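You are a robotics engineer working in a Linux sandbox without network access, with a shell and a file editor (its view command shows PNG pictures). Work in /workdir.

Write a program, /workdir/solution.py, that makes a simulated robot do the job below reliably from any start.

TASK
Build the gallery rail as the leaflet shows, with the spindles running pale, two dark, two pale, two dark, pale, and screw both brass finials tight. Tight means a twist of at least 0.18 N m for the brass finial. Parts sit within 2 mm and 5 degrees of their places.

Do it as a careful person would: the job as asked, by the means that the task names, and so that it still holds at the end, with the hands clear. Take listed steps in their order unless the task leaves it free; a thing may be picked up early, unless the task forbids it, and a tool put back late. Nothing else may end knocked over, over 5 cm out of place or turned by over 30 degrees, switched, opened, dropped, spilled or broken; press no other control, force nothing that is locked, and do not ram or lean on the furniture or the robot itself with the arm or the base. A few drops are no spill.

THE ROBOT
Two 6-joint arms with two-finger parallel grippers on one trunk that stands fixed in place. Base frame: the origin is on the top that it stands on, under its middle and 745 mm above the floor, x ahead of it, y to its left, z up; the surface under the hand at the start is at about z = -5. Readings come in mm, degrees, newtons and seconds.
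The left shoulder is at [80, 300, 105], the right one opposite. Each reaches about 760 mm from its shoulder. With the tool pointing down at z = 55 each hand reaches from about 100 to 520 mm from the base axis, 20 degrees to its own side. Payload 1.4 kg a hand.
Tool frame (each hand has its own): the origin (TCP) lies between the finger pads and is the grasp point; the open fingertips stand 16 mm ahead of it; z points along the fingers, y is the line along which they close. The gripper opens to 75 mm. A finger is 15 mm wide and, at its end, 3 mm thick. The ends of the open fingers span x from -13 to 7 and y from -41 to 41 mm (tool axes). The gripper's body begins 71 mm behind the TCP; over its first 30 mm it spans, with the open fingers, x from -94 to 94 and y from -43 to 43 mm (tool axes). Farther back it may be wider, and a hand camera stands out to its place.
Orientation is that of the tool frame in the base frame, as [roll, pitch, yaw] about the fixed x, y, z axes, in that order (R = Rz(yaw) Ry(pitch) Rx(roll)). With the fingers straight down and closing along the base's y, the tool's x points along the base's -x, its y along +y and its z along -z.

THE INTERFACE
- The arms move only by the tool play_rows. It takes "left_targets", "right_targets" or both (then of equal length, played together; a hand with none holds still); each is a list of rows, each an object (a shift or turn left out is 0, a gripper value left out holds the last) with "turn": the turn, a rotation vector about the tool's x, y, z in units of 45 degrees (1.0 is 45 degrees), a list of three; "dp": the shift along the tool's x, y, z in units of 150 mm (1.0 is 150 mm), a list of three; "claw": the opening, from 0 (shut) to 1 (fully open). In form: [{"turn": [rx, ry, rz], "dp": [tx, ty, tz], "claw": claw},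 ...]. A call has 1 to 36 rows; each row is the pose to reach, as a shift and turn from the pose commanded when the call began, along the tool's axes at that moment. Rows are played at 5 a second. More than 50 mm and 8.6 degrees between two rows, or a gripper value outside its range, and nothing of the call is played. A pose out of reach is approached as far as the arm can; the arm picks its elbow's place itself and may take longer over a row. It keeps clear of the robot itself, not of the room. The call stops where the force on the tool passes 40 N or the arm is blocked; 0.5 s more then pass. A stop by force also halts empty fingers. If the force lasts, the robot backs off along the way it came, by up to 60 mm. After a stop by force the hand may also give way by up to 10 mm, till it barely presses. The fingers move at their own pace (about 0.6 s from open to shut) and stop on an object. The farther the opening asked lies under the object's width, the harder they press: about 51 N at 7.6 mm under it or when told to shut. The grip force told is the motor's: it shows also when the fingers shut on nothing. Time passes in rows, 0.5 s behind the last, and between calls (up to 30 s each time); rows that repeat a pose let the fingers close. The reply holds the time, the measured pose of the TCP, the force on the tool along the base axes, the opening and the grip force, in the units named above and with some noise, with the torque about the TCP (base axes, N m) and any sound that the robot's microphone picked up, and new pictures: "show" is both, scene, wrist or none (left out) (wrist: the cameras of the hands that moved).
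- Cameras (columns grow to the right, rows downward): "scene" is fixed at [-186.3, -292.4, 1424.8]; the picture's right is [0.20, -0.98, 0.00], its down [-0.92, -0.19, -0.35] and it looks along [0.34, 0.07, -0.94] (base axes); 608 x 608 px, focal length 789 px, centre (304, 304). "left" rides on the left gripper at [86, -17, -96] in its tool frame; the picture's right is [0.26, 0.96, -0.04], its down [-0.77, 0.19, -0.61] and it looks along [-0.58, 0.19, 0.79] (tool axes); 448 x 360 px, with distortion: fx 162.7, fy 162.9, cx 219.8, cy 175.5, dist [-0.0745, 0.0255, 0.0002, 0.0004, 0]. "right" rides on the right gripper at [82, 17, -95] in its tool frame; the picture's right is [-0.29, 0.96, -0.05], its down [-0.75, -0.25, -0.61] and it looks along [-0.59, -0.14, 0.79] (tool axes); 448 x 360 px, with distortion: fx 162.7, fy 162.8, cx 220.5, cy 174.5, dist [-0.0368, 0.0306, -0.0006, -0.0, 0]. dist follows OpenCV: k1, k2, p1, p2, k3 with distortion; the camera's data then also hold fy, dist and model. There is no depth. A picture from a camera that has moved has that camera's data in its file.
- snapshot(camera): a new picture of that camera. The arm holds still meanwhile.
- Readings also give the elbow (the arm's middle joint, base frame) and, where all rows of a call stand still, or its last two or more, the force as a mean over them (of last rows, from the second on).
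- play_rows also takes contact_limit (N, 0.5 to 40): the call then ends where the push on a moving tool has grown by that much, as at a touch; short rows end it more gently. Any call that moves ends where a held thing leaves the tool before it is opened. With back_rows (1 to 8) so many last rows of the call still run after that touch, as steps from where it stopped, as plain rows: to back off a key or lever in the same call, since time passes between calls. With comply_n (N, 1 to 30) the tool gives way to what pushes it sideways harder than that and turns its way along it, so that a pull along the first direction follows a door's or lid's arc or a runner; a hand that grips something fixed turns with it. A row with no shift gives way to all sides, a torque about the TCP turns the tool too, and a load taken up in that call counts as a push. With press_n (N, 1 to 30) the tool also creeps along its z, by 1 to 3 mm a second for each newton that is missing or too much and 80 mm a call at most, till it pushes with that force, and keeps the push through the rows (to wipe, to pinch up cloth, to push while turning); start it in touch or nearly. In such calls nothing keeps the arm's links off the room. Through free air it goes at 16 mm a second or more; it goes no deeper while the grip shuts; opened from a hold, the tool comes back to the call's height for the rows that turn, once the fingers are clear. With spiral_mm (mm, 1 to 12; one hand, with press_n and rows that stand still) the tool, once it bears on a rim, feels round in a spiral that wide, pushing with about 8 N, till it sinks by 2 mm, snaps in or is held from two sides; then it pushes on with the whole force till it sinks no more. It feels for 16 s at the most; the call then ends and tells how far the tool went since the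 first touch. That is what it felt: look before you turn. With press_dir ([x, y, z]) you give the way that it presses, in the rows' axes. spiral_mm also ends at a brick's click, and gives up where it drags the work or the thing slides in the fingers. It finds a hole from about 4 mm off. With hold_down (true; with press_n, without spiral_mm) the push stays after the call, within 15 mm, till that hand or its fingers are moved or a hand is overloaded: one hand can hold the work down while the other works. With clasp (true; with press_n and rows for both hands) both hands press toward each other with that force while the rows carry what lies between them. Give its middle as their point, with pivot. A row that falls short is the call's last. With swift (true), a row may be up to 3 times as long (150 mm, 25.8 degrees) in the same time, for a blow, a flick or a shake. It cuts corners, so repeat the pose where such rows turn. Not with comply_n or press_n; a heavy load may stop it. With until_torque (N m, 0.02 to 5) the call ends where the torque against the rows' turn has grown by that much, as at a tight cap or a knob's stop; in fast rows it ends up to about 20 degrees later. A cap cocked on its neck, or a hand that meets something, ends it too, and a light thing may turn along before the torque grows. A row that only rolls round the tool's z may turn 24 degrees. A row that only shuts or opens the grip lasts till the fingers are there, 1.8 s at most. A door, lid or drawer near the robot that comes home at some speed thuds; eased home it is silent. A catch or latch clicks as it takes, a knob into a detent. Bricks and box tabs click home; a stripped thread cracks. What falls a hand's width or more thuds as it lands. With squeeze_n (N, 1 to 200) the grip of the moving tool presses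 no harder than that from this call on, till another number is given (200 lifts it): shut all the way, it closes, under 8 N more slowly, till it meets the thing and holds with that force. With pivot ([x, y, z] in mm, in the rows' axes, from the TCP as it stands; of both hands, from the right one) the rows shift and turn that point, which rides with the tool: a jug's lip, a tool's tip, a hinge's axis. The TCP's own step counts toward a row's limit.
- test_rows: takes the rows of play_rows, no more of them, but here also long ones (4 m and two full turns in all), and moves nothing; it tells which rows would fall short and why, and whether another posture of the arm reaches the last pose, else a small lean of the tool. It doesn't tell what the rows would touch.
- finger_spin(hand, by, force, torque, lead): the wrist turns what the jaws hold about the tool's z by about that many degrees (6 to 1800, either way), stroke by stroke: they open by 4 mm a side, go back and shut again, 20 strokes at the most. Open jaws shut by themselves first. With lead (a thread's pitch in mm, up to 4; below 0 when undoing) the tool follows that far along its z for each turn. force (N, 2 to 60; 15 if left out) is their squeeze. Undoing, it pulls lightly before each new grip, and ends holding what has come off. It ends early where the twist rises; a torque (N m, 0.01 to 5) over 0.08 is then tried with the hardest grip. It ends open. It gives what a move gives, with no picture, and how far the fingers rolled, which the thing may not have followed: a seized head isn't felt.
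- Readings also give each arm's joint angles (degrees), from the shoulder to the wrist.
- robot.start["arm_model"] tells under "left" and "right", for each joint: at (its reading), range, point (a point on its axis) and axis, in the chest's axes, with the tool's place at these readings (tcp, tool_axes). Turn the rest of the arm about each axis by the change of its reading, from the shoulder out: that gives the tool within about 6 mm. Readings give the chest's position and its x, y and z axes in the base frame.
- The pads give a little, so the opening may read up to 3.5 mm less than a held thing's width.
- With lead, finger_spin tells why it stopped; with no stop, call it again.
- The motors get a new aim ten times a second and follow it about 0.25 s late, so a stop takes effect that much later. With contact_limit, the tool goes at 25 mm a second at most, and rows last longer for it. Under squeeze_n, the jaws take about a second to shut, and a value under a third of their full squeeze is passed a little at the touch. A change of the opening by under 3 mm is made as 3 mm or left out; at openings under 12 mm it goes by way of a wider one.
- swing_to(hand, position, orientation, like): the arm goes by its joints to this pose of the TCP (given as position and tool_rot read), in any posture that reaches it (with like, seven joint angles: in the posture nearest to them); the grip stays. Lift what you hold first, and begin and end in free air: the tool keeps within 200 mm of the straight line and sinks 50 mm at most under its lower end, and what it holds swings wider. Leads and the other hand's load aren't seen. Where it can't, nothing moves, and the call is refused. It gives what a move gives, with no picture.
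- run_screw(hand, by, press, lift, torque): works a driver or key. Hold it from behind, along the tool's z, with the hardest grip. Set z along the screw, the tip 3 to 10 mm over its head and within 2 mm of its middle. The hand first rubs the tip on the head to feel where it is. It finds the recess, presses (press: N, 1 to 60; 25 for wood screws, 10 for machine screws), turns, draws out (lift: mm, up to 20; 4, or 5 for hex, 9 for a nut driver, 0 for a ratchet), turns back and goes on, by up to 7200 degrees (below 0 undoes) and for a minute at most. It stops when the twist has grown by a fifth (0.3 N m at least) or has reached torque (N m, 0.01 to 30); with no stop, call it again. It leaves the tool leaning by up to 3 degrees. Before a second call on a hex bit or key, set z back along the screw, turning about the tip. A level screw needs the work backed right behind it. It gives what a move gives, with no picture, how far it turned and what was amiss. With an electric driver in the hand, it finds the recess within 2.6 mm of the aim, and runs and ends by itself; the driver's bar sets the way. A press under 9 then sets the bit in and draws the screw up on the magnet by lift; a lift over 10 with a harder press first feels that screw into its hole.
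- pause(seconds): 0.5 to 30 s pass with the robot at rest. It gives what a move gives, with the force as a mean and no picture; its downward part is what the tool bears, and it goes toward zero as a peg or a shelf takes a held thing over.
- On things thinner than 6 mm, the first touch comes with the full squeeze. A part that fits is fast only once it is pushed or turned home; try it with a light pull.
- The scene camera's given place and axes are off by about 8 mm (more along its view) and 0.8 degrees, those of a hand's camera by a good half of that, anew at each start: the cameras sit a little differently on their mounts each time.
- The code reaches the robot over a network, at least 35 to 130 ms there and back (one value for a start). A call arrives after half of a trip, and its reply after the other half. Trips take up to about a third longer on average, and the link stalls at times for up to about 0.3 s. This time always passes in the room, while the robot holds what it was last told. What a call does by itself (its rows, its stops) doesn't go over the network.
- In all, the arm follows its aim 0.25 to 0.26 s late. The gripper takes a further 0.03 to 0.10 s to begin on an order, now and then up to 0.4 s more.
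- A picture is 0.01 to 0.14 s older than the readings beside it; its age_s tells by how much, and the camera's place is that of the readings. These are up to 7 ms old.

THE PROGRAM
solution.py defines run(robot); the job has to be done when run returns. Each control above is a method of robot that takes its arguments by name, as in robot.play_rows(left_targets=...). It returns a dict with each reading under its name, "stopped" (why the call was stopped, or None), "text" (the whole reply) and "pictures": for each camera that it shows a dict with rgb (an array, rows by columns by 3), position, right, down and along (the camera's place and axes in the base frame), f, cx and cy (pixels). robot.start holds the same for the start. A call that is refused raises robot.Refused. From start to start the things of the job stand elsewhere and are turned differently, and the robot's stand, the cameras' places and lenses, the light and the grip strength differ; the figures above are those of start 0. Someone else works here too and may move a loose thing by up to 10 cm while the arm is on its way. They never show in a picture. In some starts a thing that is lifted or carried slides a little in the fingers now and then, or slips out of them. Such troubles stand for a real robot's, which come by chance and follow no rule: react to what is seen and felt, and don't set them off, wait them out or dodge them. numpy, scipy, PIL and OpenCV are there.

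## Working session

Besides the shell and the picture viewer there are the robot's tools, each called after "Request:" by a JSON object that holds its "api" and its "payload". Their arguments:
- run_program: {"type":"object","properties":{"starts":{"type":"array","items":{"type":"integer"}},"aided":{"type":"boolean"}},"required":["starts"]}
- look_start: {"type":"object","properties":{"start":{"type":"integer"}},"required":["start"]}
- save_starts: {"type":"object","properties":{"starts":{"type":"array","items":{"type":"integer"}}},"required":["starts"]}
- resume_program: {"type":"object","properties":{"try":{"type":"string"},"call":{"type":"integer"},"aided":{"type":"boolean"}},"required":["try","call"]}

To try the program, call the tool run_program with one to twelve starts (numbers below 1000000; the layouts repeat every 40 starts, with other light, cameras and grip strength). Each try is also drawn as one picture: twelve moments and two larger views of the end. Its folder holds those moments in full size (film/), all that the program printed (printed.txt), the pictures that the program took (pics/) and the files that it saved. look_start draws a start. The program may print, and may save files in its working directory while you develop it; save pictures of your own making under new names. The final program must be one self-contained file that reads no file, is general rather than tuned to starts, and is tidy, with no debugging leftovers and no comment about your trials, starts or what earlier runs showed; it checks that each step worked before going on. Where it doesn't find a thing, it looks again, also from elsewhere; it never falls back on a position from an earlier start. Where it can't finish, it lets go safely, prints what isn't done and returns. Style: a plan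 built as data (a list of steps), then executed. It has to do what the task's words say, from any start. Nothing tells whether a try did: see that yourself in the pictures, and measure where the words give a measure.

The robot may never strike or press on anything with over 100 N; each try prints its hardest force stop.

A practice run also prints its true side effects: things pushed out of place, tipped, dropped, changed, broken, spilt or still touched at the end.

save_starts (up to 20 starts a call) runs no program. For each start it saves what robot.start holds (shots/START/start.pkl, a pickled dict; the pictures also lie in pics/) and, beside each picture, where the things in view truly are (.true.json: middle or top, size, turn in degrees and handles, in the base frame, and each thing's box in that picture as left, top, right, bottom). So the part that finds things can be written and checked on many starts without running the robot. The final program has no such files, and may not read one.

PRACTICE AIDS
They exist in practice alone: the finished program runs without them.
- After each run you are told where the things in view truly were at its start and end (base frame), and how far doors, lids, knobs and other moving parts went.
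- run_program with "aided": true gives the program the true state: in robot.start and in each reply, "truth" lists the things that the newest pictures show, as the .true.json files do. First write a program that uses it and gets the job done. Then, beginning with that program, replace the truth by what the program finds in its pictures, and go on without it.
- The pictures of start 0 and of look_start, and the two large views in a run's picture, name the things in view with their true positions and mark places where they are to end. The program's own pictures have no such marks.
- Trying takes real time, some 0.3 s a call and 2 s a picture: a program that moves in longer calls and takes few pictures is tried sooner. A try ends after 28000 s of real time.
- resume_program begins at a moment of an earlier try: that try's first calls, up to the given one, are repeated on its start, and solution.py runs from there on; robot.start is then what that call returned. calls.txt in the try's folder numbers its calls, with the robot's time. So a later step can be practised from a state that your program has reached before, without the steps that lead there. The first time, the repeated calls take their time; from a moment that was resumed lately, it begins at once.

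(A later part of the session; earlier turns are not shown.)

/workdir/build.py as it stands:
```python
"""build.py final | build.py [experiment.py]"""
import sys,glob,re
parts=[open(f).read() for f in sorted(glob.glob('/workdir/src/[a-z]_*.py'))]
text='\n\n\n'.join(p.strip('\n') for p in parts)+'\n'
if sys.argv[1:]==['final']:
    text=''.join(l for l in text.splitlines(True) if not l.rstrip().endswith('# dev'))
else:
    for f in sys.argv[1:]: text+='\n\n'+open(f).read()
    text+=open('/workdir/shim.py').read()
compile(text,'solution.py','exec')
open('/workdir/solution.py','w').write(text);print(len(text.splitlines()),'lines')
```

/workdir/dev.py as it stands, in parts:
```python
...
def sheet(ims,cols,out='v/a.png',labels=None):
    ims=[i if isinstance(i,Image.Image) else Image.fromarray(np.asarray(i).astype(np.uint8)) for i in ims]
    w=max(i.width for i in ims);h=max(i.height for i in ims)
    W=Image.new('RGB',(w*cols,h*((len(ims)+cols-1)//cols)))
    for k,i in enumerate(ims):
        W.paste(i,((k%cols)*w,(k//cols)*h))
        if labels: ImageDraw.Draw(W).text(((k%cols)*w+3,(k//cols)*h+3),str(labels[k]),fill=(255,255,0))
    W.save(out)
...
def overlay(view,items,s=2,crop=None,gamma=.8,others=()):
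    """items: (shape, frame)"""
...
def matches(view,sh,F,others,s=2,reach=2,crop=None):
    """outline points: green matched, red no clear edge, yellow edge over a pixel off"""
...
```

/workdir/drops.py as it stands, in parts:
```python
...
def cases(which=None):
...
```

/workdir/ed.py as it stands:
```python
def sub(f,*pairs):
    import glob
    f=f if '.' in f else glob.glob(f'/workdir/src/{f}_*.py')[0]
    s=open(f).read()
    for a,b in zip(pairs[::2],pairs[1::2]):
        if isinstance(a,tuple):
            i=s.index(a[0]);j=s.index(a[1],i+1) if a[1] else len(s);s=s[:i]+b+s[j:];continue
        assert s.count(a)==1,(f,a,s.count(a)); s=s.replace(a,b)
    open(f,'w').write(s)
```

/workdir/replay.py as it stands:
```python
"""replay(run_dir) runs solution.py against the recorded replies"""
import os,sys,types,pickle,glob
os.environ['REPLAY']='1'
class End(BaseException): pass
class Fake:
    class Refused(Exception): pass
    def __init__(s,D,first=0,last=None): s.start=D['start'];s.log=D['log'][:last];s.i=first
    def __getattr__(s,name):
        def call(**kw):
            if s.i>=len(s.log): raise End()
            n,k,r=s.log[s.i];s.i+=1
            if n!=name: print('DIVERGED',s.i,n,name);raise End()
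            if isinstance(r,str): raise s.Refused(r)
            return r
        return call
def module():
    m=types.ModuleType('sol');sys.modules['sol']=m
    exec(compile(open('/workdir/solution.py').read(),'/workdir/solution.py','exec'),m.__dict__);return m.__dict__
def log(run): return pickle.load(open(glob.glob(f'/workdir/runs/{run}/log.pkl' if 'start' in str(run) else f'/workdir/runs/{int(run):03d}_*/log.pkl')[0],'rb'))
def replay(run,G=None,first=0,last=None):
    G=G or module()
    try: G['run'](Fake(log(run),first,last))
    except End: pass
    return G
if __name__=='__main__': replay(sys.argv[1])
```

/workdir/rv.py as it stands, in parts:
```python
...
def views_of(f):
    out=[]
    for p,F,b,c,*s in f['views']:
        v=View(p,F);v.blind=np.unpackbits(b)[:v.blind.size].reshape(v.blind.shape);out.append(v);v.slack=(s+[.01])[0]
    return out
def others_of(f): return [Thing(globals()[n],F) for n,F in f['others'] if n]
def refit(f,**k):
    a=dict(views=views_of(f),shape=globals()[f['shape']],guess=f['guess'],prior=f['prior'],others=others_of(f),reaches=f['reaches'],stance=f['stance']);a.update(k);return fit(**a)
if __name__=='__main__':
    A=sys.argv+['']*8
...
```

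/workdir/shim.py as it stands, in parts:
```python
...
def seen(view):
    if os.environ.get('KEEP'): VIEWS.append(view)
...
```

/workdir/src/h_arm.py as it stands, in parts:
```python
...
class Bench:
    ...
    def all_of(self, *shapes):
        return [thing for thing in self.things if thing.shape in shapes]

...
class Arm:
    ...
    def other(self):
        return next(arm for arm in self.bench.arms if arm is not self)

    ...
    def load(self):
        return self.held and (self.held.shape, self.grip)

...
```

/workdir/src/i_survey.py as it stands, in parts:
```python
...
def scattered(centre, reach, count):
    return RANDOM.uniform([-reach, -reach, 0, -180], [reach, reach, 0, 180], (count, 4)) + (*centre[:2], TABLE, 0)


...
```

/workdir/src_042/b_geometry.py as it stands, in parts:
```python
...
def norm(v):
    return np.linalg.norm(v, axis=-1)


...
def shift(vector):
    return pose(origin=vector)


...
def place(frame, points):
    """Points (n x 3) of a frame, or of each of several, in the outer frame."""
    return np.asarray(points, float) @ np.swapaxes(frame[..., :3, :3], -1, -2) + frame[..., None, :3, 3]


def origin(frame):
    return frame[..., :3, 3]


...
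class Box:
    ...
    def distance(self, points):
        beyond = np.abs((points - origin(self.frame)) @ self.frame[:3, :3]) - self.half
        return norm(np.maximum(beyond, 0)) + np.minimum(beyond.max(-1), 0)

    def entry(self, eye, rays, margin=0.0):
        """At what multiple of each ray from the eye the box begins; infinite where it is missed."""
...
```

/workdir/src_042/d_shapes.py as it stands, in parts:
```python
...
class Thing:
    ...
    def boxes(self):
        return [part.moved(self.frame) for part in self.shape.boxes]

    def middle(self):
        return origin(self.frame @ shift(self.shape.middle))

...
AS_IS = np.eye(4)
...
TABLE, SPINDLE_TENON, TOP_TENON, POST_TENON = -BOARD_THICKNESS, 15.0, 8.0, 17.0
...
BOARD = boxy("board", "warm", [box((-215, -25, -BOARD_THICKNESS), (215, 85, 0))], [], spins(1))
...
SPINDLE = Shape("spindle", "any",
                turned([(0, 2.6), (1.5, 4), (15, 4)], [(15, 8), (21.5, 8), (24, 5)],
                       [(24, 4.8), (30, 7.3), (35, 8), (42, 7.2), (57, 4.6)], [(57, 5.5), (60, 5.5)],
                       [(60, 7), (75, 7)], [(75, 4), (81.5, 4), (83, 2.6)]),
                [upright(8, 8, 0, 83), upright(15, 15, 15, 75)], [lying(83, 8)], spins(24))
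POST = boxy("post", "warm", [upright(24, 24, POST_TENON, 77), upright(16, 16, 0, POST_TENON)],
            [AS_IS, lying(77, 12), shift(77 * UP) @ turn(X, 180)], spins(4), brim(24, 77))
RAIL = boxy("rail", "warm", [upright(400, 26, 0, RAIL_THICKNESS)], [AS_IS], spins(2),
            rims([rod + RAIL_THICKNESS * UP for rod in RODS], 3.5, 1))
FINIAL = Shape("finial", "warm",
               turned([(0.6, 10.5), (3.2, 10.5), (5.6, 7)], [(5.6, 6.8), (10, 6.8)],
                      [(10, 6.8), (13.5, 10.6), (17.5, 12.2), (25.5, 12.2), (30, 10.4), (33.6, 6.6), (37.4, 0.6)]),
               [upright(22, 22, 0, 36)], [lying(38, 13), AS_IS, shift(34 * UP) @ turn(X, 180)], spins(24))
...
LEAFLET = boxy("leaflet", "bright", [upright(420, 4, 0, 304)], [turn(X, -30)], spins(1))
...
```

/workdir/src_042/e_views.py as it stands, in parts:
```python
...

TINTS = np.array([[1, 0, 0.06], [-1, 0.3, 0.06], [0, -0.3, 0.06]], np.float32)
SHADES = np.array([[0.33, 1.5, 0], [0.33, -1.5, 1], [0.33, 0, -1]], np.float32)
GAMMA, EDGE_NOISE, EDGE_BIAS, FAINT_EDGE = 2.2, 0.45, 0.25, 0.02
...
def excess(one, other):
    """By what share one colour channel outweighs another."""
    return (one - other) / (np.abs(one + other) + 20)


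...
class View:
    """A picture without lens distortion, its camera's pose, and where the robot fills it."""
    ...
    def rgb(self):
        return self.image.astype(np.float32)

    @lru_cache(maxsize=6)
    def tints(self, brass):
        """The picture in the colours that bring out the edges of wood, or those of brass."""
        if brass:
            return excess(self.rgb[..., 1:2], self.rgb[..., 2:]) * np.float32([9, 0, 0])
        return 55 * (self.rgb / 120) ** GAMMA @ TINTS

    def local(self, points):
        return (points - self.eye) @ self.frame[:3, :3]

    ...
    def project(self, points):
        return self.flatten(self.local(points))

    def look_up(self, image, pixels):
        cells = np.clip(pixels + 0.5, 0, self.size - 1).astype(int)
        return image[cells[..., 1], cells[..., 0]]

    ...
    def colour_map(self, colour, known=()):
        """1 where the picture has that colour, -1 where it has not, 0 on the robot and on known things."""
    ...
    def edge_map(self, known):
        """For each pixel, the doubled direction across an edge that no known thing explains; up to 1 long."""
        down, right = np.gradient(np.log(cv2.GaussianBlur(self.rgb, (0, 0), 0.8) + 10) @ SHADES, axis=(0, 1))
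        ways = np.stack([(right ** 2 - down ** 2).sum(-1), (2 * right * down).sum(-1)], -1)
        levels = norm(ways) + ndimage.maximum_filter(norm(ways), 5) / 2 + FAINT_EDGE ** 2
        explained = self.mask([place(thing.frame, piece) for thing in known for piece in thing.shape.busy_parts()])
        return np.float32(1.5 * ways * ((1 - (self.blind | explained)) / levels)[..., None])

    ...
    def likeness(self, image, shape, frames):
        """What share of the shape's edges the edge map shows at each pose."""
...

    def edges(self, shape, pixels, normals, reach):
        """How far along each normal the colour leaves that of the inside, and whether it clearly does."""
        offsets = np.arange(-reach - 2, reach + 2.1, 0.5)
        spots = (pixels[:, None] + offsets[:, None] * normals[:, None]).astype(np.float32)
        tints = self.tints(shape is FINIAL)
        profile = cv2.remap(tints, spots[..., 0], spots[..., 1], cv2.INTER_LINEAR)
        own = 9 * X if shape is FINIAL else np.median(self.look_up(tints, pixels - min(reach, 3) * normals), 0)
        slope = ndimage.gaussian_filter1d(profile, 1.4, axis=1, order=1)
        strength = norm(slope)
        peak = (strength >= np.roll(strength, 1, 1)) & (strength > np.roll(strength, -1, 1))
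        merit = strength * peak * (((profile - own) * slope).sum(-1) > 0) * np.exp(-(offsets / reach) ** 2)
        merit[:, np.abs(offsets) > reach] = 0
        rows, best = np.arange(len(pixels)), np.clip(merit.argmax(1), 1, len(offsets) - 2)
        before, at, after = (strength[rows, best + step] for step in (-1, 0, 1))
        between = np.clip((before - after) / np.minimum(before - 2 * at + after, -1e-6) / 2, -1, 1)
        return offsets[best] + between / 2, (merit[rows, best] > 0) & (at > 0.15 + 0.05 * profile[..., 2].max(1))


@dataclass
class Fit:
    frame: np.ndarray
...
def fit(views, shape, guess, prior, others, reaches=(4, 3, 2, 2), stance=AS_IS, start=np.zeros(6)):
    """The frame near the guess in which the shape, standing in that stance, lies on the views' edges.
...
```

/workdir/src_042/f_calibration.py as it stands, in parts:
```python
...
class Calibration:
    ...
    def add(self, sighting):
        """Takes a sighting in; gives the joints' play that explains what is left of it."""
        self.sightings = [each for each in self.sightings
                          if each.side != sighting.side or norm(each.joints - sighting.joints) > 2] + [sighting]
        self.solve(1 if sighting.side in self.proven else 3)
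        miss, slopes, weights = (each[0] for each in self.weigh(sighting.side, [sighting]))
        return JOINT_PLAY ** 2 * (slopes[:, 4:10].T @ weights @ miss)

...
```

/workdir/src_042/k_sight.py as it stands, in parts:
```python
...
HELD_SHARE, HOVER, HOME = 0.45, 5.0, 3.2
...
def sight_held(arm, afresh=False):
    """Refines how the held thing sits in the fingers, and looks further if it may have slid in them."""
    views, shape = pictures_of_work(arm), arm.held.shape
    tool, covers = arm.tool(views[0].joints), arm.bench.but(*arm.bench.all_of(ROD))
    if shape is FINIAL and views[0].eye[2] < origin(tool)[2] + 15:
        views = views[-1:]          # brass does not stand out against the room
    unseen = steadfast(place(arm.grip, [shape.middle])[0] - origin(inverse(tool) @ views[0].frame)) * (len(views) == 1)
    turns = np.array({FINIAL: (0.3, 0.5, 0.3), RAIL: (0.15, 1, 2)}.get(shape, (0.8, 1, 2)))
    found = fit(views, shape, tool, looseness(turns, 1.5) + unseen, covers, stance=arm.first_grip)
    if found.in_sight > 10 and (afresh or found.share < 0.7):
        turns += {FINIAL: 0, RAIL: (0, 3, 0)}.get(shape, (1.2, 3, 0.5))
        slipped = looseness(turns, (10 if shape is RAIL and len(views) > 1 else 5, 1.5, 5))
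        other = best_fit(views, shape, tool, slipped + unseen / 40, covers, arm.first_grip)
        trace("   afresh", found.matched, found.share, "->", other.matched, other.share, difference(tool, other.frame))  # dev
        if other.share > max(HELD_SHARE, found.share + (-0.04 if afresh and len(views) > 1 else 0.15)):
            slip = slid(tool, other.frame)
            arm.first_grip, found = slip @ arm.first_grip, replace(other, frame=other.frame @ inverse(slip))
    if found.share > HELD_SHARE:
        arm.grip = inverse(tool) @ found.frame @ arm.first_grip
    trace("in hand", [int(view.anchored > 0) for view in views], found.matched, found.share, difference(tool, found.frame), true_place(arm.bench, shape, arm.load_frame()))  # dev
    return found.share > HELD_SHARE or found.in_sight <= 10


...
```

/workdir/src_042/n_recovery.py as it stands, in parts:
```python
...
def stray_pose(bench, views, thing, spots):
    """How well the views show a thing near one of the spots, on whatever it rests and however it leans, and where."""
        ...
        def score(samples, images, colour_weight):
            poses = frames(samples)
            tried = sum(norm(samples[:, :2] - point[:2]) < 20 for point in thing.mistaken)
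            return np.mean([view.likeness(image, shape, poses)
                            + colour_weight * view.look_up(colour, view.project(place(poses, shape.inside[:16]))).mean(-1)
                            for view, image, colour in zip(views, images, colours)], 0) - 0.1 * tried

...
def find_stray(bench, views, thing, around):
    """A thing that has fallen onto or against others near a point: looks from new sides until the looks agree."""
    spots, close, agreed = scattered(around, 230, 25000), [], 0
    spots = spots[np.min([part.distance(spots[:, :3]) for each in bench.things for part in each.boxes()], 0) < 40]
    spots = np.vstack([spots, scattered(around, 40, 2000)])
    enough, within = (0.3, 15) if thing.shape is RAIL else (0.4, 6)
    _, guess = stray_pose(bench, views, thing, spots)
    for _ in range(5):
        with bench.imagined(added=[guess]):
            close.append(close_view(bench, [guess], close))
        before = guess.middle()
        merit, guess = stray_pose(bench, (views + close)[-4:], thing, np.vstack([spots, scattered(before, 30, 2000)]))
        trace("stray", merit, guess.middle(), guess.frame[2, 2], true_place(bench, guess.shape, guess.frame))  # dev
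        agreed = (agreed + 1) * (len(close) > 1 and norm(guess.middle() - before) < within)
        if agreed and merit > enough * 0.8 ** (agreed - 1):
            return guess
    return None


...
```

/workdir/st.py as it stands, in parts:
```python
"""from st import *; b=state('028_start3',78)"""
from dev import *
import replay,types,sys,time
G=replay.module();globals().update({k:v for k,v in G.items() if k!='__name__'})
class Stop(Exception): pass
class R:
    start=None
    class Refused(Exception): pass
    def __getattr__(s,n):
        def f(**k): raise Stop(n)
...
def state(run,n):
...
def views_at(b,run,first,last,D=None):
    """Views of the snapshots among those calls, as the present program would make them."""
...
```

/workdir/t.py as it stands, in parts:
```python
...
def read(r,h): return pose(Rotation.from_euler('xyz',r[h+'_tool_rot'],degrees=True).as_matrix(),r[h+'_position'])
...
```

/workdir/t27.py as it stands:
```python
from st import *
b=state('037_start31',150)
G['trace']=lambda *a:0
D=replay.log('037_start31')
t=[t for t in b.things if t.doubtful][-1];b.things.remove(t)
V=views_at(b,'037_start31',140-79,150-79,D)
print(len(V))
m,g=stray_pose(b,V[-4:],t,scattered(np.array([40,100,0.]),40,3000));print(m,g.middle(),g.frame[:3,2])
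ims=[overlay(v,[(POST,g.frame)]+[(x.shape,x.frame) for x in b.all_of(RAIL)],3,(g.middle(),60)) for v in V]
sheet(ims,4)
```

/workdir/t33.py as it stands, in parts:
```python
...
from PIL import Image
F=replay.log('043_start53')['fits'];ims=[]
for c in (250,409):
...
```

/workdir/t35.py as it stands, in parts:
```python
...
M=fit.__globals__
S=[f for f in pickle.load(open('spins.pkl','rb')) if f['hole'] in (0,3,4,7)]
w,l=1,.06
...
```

View /workdir/v/a.png

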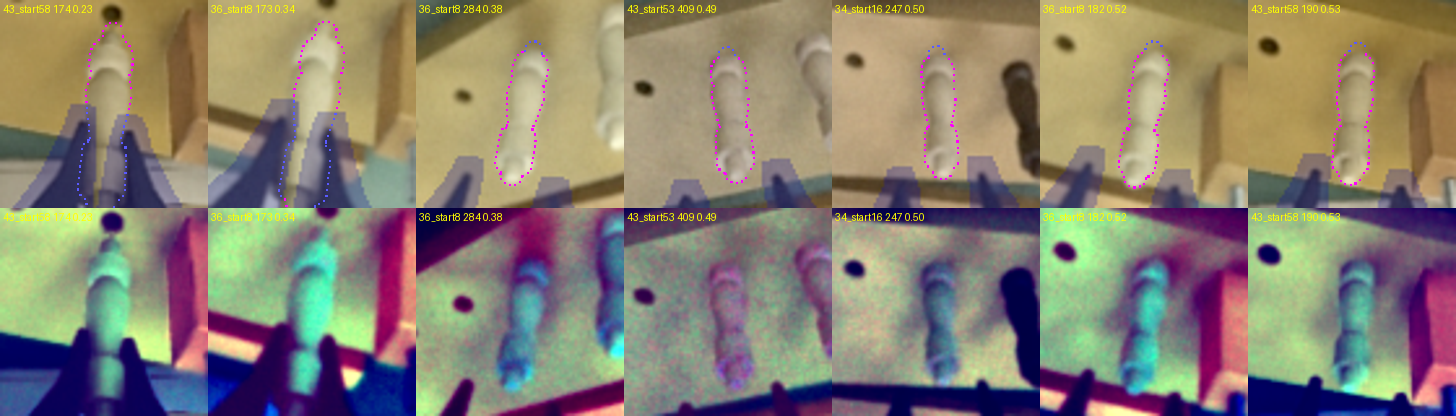

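```bash
cd /workdir && cat > t36.py <<'E'
from rv import *
import inspect,textwrap
M=fit.__globals__
src=open('src/e_views.py').read();E0=textwrap.dedent(src[src.index('    def edges('):src.index('@dataclass\nclass Fit')])
def variant(kind,w,l=.06,c=10):
    M['TINTS']=np.array([[1,0,l],[-1,w if kind!='ratio' else .3,l],[0,-w if kind!='ratio' else -.3,l]],np.float32);e=E0
    if kind=='ratio': e=e.replace("tints = self.tints(shape is FINIAL)",f"tints = self.tints(False).copy(); tints[...,1]={w}*excess(self.rgb[...,1],self.rgb[...,2])")
    if kind=='own': e=e.replace("tints = self.tints(shape is FINIAL)",f"lin = self.__dict__.get('lin'); lin = self.lin = 55*(self.rgb/120)**GAMMA if lin is None else lin; o=np.median(self.look_up(lin, pixels - min(reach, 3) * normals), 0)+{c}; tints=lin@np.float32((o.mean()/o)[:,None]*TINTS)")
    exec(e,M);View.edges=M['edges']
if __name__=='__main__':
  S=pickle.load(open('spins.pkl','rb'))
  for v in eval(sys.argv[1]):
    variant(*v);R=[]
    for f in S:
        V=views_of(f);r=refit(f,views=V)
        off=refit(f,views=V,guess=f['guess']@shift((0,20,0) if not f['seated'] else (20,0,0)))
        e=norm(place(r.frame@f['stance'],[(0,0,20)])[0][:2]-place(f['guess']@f['stance'],[(0,0,20)])[0][:2])
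        R.append((f['seated'],f['hole'] in (0,3,4,7),'53' in f['run'],r.share,off.share,e))
    R=np.array(R);print(v)
    for s in (0,1):
        for p in (0,1):
            k=(R[:,0]==s)&(R[:,1]==p);print('  seated' if s else '  held  ','pale' if p else 'dark',np.percentile(R[k,3],(0,5,25,50)).round(2),'53:',R[k&(R[:,2]==1),3].round(2),'off',np.percentile(R[k,4],(50,90)).round(2),'err',np.percentile(R[k,5],(50,90)).round(2))
E
python t36.py "[('ratio',60),('ratio',120),('own',.6),('own',1)]"
```

```text
('ratio', 60)
  held   dark [0.79 0.87 0.98 1.  ] 53: [0.95 0.91] off [0.19 0.37] err [0.82 1.27]
  held   pale [0.41 0.54 0.79 0.9 ] 53: [0.6  0.41 0.47] off [0.24 0.34] err [0.68 1.48]
  seated dark [0.7  0.83 0.93 0.98] 53: [1.   0.83] off [0.27 0.49] err [0.2  0.39]
  seated pale [0.42 0.73 0.81 0.88] 53: [0.77 0.42] off [0.26 0.52] err [0.3  0.69]
('ratio', 120)
  held   dark [0.75 0.84 0.97 1.  ] 53: [0.94 0.91] off [0.21 0.39] err [0.83 1.27]
  held   pale [0.36 0.56 0.81 0.93] 53: [0.65 0.41 0.36] off [0.25 0.36] err [0.7  1.44]
  seated dark [0.73 0.81 0.93 0.98] 53: [0.96 0.81] off [0.28 0.49] err [0.22 0.43]
  seated pale [0.54 0.73 0.84 0.9 ] 53: [0.91 0.54] off [0.26 0.49] err [0.29 0.64]
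('own', 0.6)
  held   dark [0.7  0.79 0.98 1.  ] 53: [0.97 0.82] off [0.19 0.35] err [0.84 1.28]
  held   pale [0.56 0.64 0.83 0.93] 53: [0.76 0.69 0.56] off [0.17 0.33] err [0.62 1.46]
  seated dark [0.71 0.79 0.93 1.  ] 53: [1.   0.79] off [0.24 0.46] err [0.2 0.4]
  seated pale [0.54 0.79 0.86 0.91] 53: [0.88 0.54] off [0.22 0.4 ] err [0.33 0.65]
('own', 1)
  held   dark [0.73 0.81 0.98 1.  ] 53: [0.97 0.82] off [0.25 0.37] err [0.86 1.31]
  held   pale [0.62 0.67 0.84 0.9 ] 53: [0.82 0.66 0.76] off [0.21 0.37] err [0.59 1.53]
  seated dark [0.73 0.79 0.93 0.98] 53: [1.   0.77] off [0.28 0.47] err [0.2 0.4]
  seated pale [0.48 0.78 0.85 0.89] 53: [0.94 0.48] off [0.24 0.5 ] err [0.37 0.64]
```

```bash
cd /workdir && cat > posts.py <<'E'
from rv import *
import glob,os
out=[]
for d in sorted(glob.glob('runs/04[23]_*')+glob.glob('runs/036_*')+['runs/033_start32','runs/034_start16','runs/033_start17','runs/034_start38','runs/034_start20','runs/034_start21']):
    F=[f for f in replay.log(d[5:])['fits'] if f['shape'] in('POST','RAIL')];seen=set()
    for f in F:
        seated=np.allclose(f['stance'],AS_IS) and min(abs(f['guess'][2,3]+17),abs(f['guess'][2,3]-60))<.01 and f['reaches']==(3,2,2)
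        held=f['reaches']==(4,3,2,2) and f['guess'][2,2]<0
        key=(seated,f['shape'],round(place(f['guess']@f['stance'],[(0,0,0)])[0][0]/180))
        if (seated or held) and key not in seen: seen.add(key);out.append(dict(f,run=d[5:],seated=seated))
pickle.dump(out,open('posts.pkl','wb'));print(len(out))
E
python posts.py; cat > t37.py <<'E'
from t36 import *
S=pickle.load(open('posts.pkl','rb'))
for v in eval(sys.argv[1]):
    variant(*v);R=[]
    for f in S:
        V=views_of(f);r=refit(f,views=V)
        off=refit(f,views=V,guess=shift((8,8,0))@f['guess'])
        R.append((f['seated'],f['shape']=='POST',r.share,off.share))
    R=np.array(R);print(v)
    for s in (0,1):
        for p in (0,1):
            k=(R[:,0]==s)&(R[:,1]==p);print('  seated' if s else '  held  ','post' if p else 'rail',np.percentile(R[k,2],(0,5,25,50)).round(2),'off',np.percentile(R[k,3],(50,90)).round(2))
E
python t37.py "[('plain',.3),('own',.3),('own',.7)]"; cat > t38.py <<'E'
from t36 import *
S=[f for f in pickle.load(open('spins.pkl','rb')) if '53' in f['run'] and f['hole'] in (3,4)]
variant('own',.8);ims=[]
for f in S:
    v=views_of(f)[0];P=refit(f).frame@f['stance'];x,y=v.project(place(P,[SPINDLE.middle])[0]).astype(int)*4
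    ims.append(matches(v,SPINDLE,P,others_of(f),4).crop((x-160,y-160,x+160,y+160)))
sheet(ims,4)
E
python t38.py
```

```text
136
('plain', 0.3)
  held   rail [0.68 0.69 0.76 0.85] off [0.51 0.62]
  held   post [0.46 0.53 0.77 0.84] off [0.29 0.45]
  seated rail [0.14 0.17 0.85 0.87] off [0.2  0.56]
  seated post [0.59 0.66 0.73 0.78] off [0.26 0.38]
('own', 0.3)
  held   rail [0.66 0.7  0.81 0.86] off [0.51 0.62]
  held   post [0.49 0.67 0.81 0.88] off [0.24 0.45]
  seated rail [0.12 0.18 0.78 0.86] off [0.24 0.54]
  seated post [0.68 0.74 0.79 0.82] off [0.2  0.38]
('own', 0.7)
  held   rail [0.63 0.69 0.82 0.85] off [0.51 0.61]
  held   post [0.49 0.65 0.8  0.87] off [0.28 0.47]
  seated rail [0.16 0.2  0.83 0.86] off [0.18 0.48]
  seated post [0.7  0.76 0.8  0.83] off [0.22 0.35]
```

View /workdir/v/a.png

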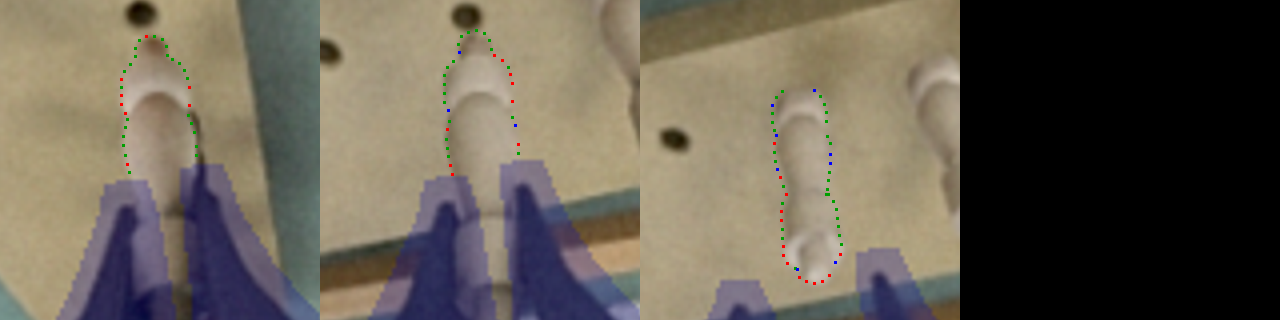

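```bash
cd /workdir && python - <<'E'
from ed import sub
sub('t36.py','def variant(kind,w,l=.06,c=10):','def variant(kind,w,roll=0,l=.06,c=10):','    exec(e,M)','    e=e.replace("((profile - own)",f"((np.roll(profile,-{roll},1) - own)")\n    exec(e,M)')
E
python t36.py "[('own',.7,1),('own',.7,3)]"; python t37.py "[('own',.7,1),('own',.7,3)]"; cat > t39.py <<'E'
from t36 import *
import glob
S=[]
for d in sorted(glob.glob('runs/04[23]_*')):
    F=replay.log(d[5:])['fits'];B=[f for f in F if f['shape']=='BOARD_TOP' and f['share']>.72 and f['matched']>45 and f['call']>80];S+=B[::len(B)//12]
    S+=[f for f in F if f['shape']=='SPINDLE_BLOCK' and f['share']>.6][:2]+[f for f in F if f['shape']=='ROD' and f['share']>.6 and f['matched']>7][::4]
out=[]
for v in [('plain',.3),('own',.7),('own',.7,2)]:
    variant(*v);R=[refit(f) for f in S];out.append(R)
    for n in ('BOARD_TOP','SPINDLE_BLOCK','ROD'):
        K=[i for i,f in enumerate(S) if f['shape']==n]
        print(v,n,np.percentile([R[i].share for i in K],(0,5,25,50)).round(3),np.percentile([norm(origin(R[i].frame)-origin(out[0][i].frame)) for i in K],(50,90,100)).round(2),np.percentile([norm(origin(R[i].frame)-origin(S[i]['guess'])) for i in K],(50,90)).round(2))
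E
python t39.py
```

```text
('own', 0.7, 1)
  held   dark [0.69 0.79 0.98 1.  ] 53: [0.97 0.85] off [0.2  0.36] err [0.85 1.29]
  held   pale [0.6  0.68 0.89 0.96] 53: [0.81 0.89 0.79] off [0.19 0.36] err [0.61 1.51]
  seated dark [0.71 0.8  0.93 1.  ] 53: [1.   0.81] off [0.26 0.47] err [0.2  0.41]
  seated pale [0.69 0.81 0.89 0.93] 53: [0.94 0.69] off [0.24 0.54] err [0.33 0.64]
('own', 0.7, 3)
  held   dark [0.69 0.79 0.98 1.  ] 53: [0.97 0.85] off [0.21 0.37] err [0.85 1.29]
  held   pale [0.6  0.68 0.9  0.96] 53: [0.81 0.97 0.79] off [0.2  0.35] err [0.62 1.51]
  seated dark [0.73 0.8  0.93 1.  ] 53: [1.   0.81] off [0.28 0.46] err [0.19 0.41]
  seated pale [0.79 0.81 0.9  0.95] 53: [0.94 0.81] off [0.26 0.43] err [0.33 0.63]
('own', 0.7, 1)
  held   rail [0.6  0.68 0.84 0.87] off [0.51 0.63]
  held   post [0.5  0.67 0.8  0.89] off [0.29 0.47]
  seated rail [0.18 0.23 0.84 0.87] off [0.3  0.54]
  seated post [0.73 0.78 0.82 0.85] off [0.26 0.35]
('own', 0.7, 3)
  held   rail [0.68 0.84 0.87 0.9 ] off [0.51 0.65]
  held   post [0.49 0.63 0.81 0.9 ] off [0.32 0.49]
  seated rail [0.21 0.27 0.84 0.88] off [0.24 0.51]
  seated post [0.76 0.79 0.83 0.87] off [0.25 0.38]Traceback (most recent call last):
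  File "/workdir/t39.py", line 5, in <module>
    F=replay.log(d[5:])['fits'];B=[f for f in F if f['shape']=='BOARD_TOP' and f['share']>.72 and f['matched']>45 and f['call']>80];S+=B[::len(B)//12]
                                                                                                                                       ~^^^^^^^^^^^^^^
ValueError: slice step cannot be zero
```

```bash
cd /workdir && sed -i 's|len(B)//12|len(B)//12+1|' t39.py && python t39.py
```

```text
('plain', 0.3) BOARD_TOP [0.73 0.84 0.96 0.99] [0. 0. 0.] [0.61 1.4 ]
('plain', 0.3) SPINDLE_BLOCK [0.65 0.83 0.95 0.99] [0. 0. 0.] [2.08 3.79]
('plain', 0.3) ROD [0.61 0.67 0.76 0.86] [0. 0. 0.] [0.16 0.63]
('own', 0.7) BOARD_TOP [0.45 0.8  0.92 0.96] [0.47 1.42 5.55] [0.91 1.93]
('own', 0.7) SPINDLE_BLOCK [0.67 0.87 0.95 0.99] [0.06 0.21 8.42] [2.07 3.51]
('own', 0.7) ROD [0.23 0.56 0.67 0.73] [0.1  0.38 3.52] [0.16 0.51]
('own', 0.7, 2) BOARD_TOP [0.75 0.86 0.93 0.97] [0.46 1.4  3.64] [0.85 1.93]
('own', 0.7, 2) SPINDLE_BLOCK [0.69 0.87 0.96 1.  ] [0.06 0.25 7.93] [2.07 3.49]
('own', 0.7, 2) ROD [0.54 0.64 0.72 0.8 ] [0.14 0.45 3.39] [0.18 0.52]
```

```bash
cd /workdir && cat > /tmp/e.py <<'E'
from ed import sub
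sub('e','''TINTS = np.array([[1, 0, 0.06], [-1, 0.3, 0.06], [0, -0.3, 0.06]], np.float32)
''','''WOODEN = [shape.name for shape in (SPINDLE, POST, RAIL)]
TINTS, FINE_TINTS = (np.array([[1, 0, 0.06], [-1, yellow, 0.06], [0, -yellow, 0.06]], np.float32) for yellow in (0.3, 0.7))
''',('    def tints(self, brass):','    def local('),'''    def light(self, brass):
        """The amounts of red, green and blue light or, to bring out brass, only how yellow it is."""
        if brass:
            return excess(self.rgb[..., 1:2], self.rgb[..., 2:]) * np.float32([9, 0, 0])
        return 55 * (self.rgb / 120) ** GAMMA

''',('        tints = self.tints(shape is FINIAL)','        slope = '),'''        light, wooden = self.light(shape is FINIAL), shape.name in WOODEN
        own = 9 * X if shape is FINIAL else np.median(self.look_up(light, pixels - min(reach, 3) * normals), 0)
        tints = FINE_TINTS * (own.mean() + 10) / (own[:, None] + 10) if wooden else TINTS
        profile, own = cv2.remap(light, spots[..., 0], spots[..., 1], cv2.INTER_LINEAR) @ tints, own @ tints
''','''        merit = strength * peak * (((profile - own) * slope).sum(-1) > 0) * np.exp(-(offsets / reach) ** 2)
''','''        leaving = ((np.roll(profile, -3 * wooden, 1) - own) * slope).sum(-1) > 0
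        merit = strength * peak * leaving * np.exp(-(offsets / reach) ** 2)
''','''leaves that of the inside, and whether it clearly does."""''','''leaves that of the inside, and whether it clearly does.

        A wooden part may look much like the board, so its tints are reckoned against its own colour.
        """''')
sub('k','''        if other.share > max(HELD_SHARE, found.share''','''        least = 0.62 if arm.other.watched is None else HELD_SHARE
        if other.share > max(least, found.share''')
E
PYTHONPATH=/workdir python /tmp/e.py; python build.py; cat > t40.py <<'E'
from st import *
from PIL import Image
run='043_start53';b=state(run,409);G['trace']=lambda *a:0
t=[t for t in b.things if t.doubtful][-1];b.things.remove(t)
V=views_at(b,run,459,466)
m,g=stray_pose(b,V[-4:],t,scattered(np.array([10,-45,0.]),40,3000));print(m,g.middle(),g.frame[:3,2])
A=[overlay(v,[(SPINDLE,g.frame),(BOARD,AS_IS)],2.5,(g.middle(),60)) for v in V];B=[]
for v in V:
    x,y=v.project(g.middle()).astype(int);E=v.edge_map(b.things);C=v.colour_map('any',b.things)
    B.append(Image.fromarray(np.clip(np.dstack([128+127*E,128+100*C]),0,255).astype(np.uint8)).crop((x-60,y-60,x+60,y+60)).resize(A[0].size))
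    print(v.likeness(cv2.GaussianBlur(E,(0,0),1.2)*1.56,SPINDLE,g.frame[None]))
sheet(A+B,4)
E
python t40.py
```

```text
2655 lines
0.5343657846335531 [ 10.75 -47.28 -20.75] [1.   0.04 0.  ]
[0.75]
[0.5]
[0.62]
[0.62]
```

View /workdir/v/a.png

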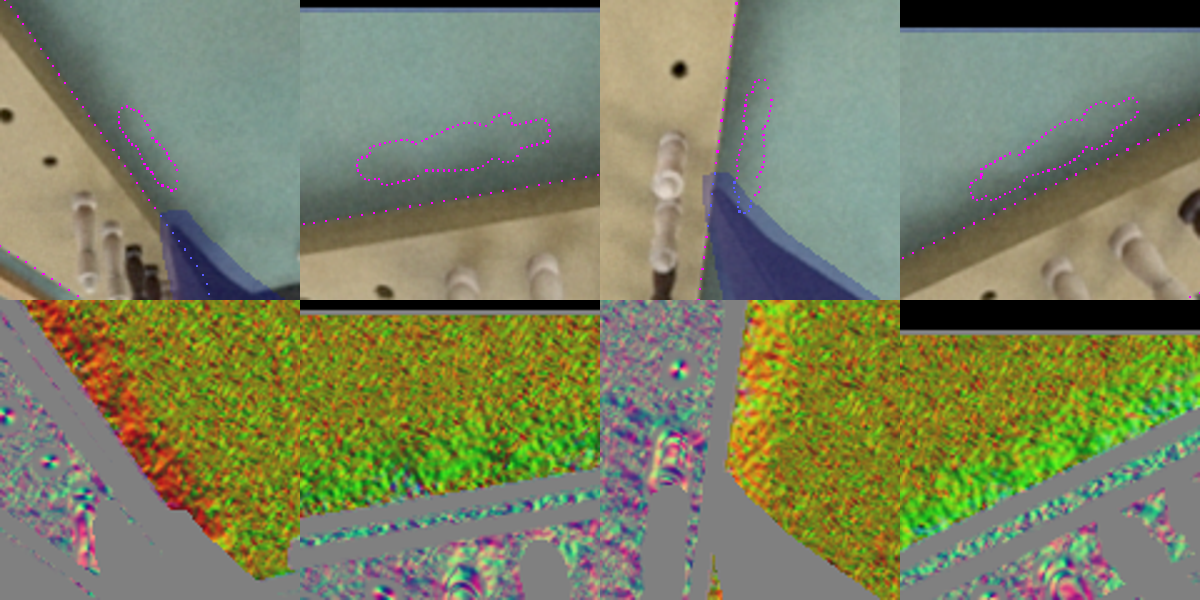

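```bash
cd /workdir && cat > t19.py <<'E'
from drops import *
out=[]
for k,name,b,t,V,c in cases(list(map(int,sys.argv[1:]))):
    if not c or c[0][2]<TABLE+17: continue
    m=t.middle();t.mistaken=()
    s,g=stray_pose(b,V[-4:],t,np.vstack([scattered(t.middle(),180,9000),scattered(c[0],30,2000)]))
    far=scattered(c[0],200,9000);far=far[norm(far[:,:2]-c[0][:2])>90];far=far[np.min([p.distance(far[:,:3]) for e in b.things for p in e.boxes()],0)<40]
    b.things.append(g);f,_=stray_pose(b,V[-4:],t,far)
    print(f'{k}{t.shape.name[:2]} {s:.2f} {norm(g.middle()-c[0]):.0f} f{f:.2f} |',end=' ',flush=True)
E
python t19.py; echo; cat > /tmp/e.py <<'E'
from ed import sub
sub('e','''        down, right = np.gradient(np.log(cv2.GaussianBlur(self.rgb, (0, 0), 0.8) + 10) @ SHADES, axis=(0, 1))
''','''        shades = np.log(cv2.GaussianBlur(self.rgb, (0, 0), 0.8) + 10) @ SHADES
        down, right = np.gradient(shades - cv2.GaussianBlur(shades, (0, 0), 4), axis=(0, 1))
''','across an edge that','across a sharp edge that')
sub('n','''    colours = [view.colour_map(shape.colour, bench.things) for view in views]
''','''    colours = [np.minimum(image, 2 * image) for image in (view.colour_map(shape.colour, bench.things) for view in views)]
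''')
E
PYTHONPATH=/workdir python /tmp/e.py; python build.py; python t40.py | head -1; python t19.py
```

```text
0ra 0.77 1 f0.34 | 4po 0.60 107 f0.23 | 5sp 0.44 67 f0.41 | 7po 0.50 5 f0.19 | 9sp 0.50 224 f0.38 | 10po 0.49 7 f0.22 | 11sp 0.45 90 f0.46 | 13po 0.50 6 f0.29 | 14fi 0.35 8 f0.36 | 15sp 0.47 167 f0.42 | 16po 0.27 140 f0.19 | 17sp 0.48 2 f0.37 | 18ra 0.54 13 f0.39 | 23sp 0.61 1 f0.43 | 24po 0.47 1 f0.23 | 25fi 0.56 1 f0.17 | 28ra 0.53 14 f0.37 | 29ra 0.61 31 f0.39 | 35po 0.45 156 f0.24 | 
2656 lines
0.28993743723871623 [ 63.29 -27.11   6.13] [-1.    0.01  0.  ]
0ra 0.71 2 f0.41 | 4po 0.56 107 f0.30 | 5sp 0.50 231 f0.41 | 7po 0.47 5 f0.11 | 9sp 0.59 216 f0.39 | 10po 0.43 7 f0.19 | 11sp 0.60 295 f0.50 | 13po 0.49 6 f0.31 | 14fi 0.32 188 f0.30 | 15sp 0.48 170 f0.57 | 16po 0.14 158 f0.24 | 17sp 0.53 196 f0.35 | 18ra 0.50 51 f0.36 | 23sp 0.50 1 f0.34 | 24po 0.40 1 f0.22 | 25fi 0.52 1 f0.26 | 28ra 0.51 56 f0.33 | 29ra 0.65 19 f0.45 | 35po 0.34 152 f0.26 | 
```

```bash
cd /workdir && cat > /tmp/e.py <<'E'
from ed import sub
sub('e','''        shades = np.log(cv2.GaussianBlur(self.rgb, (0, 0), 0.8) + 10) @ SHADES
        down, right = np.gradient(shades - cv2.GaussianBlur(shades, (0, 0), 4), axis=(0, 1))
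''','''        down, right = np.gradient(np.log(cv2.GaussianBlur(self.rgb, (0, 0), 0.8) + 10) @ SHADES, axis=(0, 1))
''','''        levels = norm(ways) + ndimage.maximum_filter(norm(ways), 5) / 2 + FAINT_EDGE ** 2
''','''        shadows = ndimage.minimum_filter(norm(cv2.GaussianBlur(ways, (0, 0), 1.2)), 7)
        levels = norm(ways) + ndimage.maximum_filter(norm(ways) / 2 + 6 * shadows, 5) + FAINT_EDGE ** 2
''')
sub('t19.py',"    b.things.append(g);","    ims.append(overlay(V[-1],[(g.shape,g.frame)],1.5,(g.middle(),48)));tr.append(overlay(V[-1],[],1.5,(c[0],48)));lab.append(k)\n    b.things.append(g);","out=[]","ims=[];tr=[];lab=[]")
open('t19.py','a').write("sheet(ims[:10]+tr[:10]+ims[10:]+ims[:1]+tr[10:],10,labels=lab[:10]*2+lab[10:]+[0]+lab[10:])\n")
E
PYTHONPATH=/workdir python /tmp/e.py; python build.py; python t40.py | head -1; python t19.py
```

```text
2656 lines
0.188895325152239 [18.63  0.15 41.41] [-0. -0. -1.]
0ra 0.56 1 f0.32 | 4po 0.49 107 f0.17 | 5sp 0.31 170 f0.30 | 7po 0.41 5 f0.07 | 9sp 0.39 223 f0.30 | 10po 0.42 6 f0.14 | 11sp 0.38 83 f0.37 | 13po 0.37 6 f0.23 | 14fi 0.27 209 f0.26 | 15sp 0.38 157 f0.27 | 16po 0.20 189 f0.18 | 17sp 0.41 2 f0.29 | 18ra 0.39 10 f0.29 | 23sp 0.49 1 f0.28 | 24po 0.38 1 f0.17 | 25fi 0.40 1 f0.21 | 28ra 0.44 7 f0.27 | 29ra 0.51 18 f0.30 | 35po 0.35 156 f0.21 | 
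```

View /workdir/v/a.png

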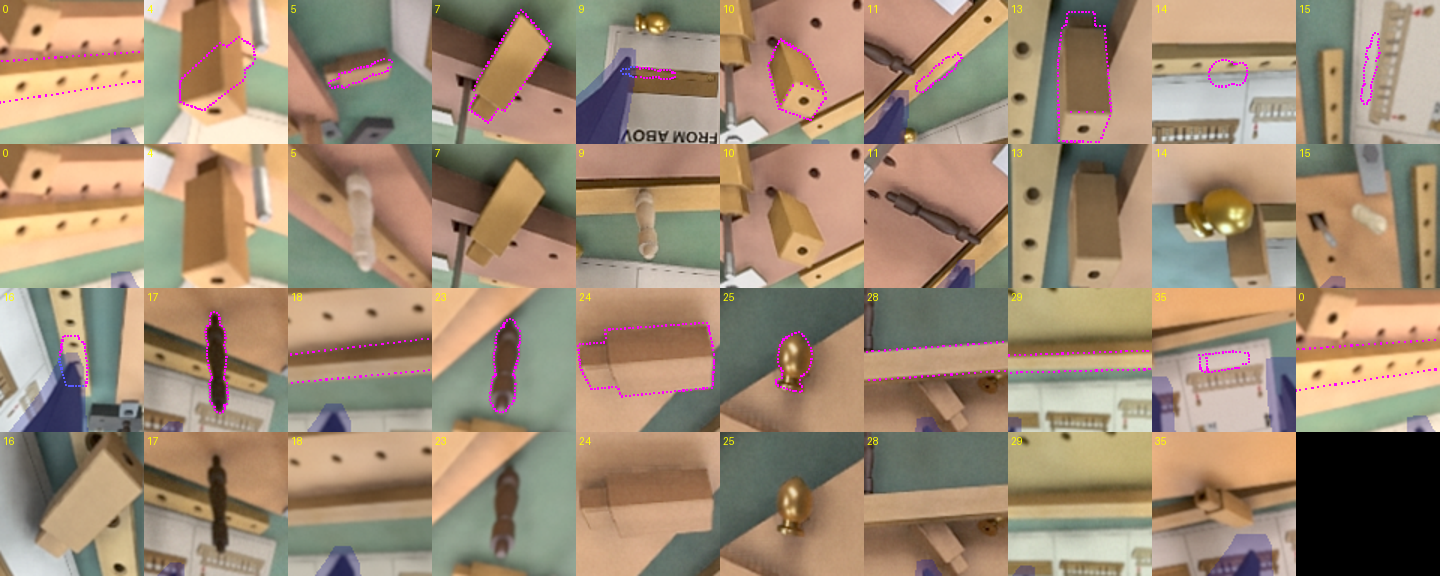

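```bash
cd /workdir && cat > /tmp/e.py <<'E'
from ed import sub
sub('n','''            return np.mean([view.likeness''','''            screened = sum(leaflet.boxes()[0].entry(views[-1].eye, place(poses, [shape.middle])[:, 0] - views[-1].eye) < 0.98
                           for leaflet in bench.all_of(LEAFLET))
            return np.mean([view.likeness''','- 0.1 * tried','- 0.1 * tried - 0.3 * screened','(0.3, 15) if thing.shape is RAIL else (0.4, 6)','(0.25, 15) if thing.shape is RAIL else (0.33, 6)')
E
PYTHONPATH=/workdir python /tmp/e.py; python build.py; python t19.py; echo; python t27.py; ./tr 043_start58 1 700 "TROUBLE|improv|sight finial|route finial|REPLY" 170; ./tr 043_start52 1 700 "TROUBLE|improv|route finial|REPLY" 170
```

```text
2658 lines
0ra 0.56 1 f0.26 | 4po 0.49 107 f0.15 | 5sp 0.33 2 f0.30 | 7po 0.41 5 f0.07 | 9sp 0.36 5 f0.30 | 10po 0.42 6 f0.12 | 11sp 0.38 83 f0.32 | 13po 0.37 6 f0.24 | 14fi 0.27 176 f0.28 | 15sp 0.35 152 f0.26 | 16po 0.20 189 f0.18 | 17sp 0.41 2 f0.30 | 18ra 0.39 10 f0.29 | 23sp 0.49 1 f0.28 | 24po 0.38 1 f0.17 | 25fi 0.40 1 f0.09 | 28ra 0.44 7 f0.20 | 29ra 0.51 18 f0.25 | 35po 0.35 154 f0.13 | 
6
0.221354967359343 [ 39.96 106.81  12.  ] [-0.39  0.92  0.  ]
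397 route finial 6.32 right 0 direct
400 sight finial 58 0.98 [0.01 -0.1 1.2 1.9 0.9 -0.9]
402 sight finial 124 0.99 [-0.01 -0.4 -0.3 -0.7 -0.1 -1.3]
408 STATE TROUBLE the hand met something on its way to the finial 390
416 route finial 4.36 right 0 direct
418 sight finial 0 0.0 [0. 0. 0. 0. 0. 0.]
419 STATE TROUBLE the finial does not show where it was 390
427 route finial 5.24 right 1 direct
429 sight finial 58 0.97 [0.03 -0.1 -0.7 -0.5 -3.7 0.6]
431 sight finial 122 0.95 [-0.07 -0.3 0.1 -1.1 0.9 0.5]
453 route finial 6.27 right 1 direct
456 sight finial 57 0.97 [0. -0.14 1. -0.1 0.3 0.2]
458 sight finial 124 0.99 [-0.01 -0.2 0.2 -1.1 -0.1 0.1]
396 route finial 2.74 right 6 direct
424 REPLY right hand out of reach, approached as far as the arm can: row 2 (row 2: joint 4 at its end (1 is at the shoulder); short by 6.0 mm and 0.0 degrees)
428 REPLY right hand out of reach, approached as far as the arm can: row 1 (row 1: joint 4 at its end (1 is at the shoulder); short by 10.0 mm and 0.0 degrees)
430 route finial 2.98 right 5 direct
431 STATE TROUBLE there is no free way for the arm 393
431 route finial 3.12 right 6 direct
```

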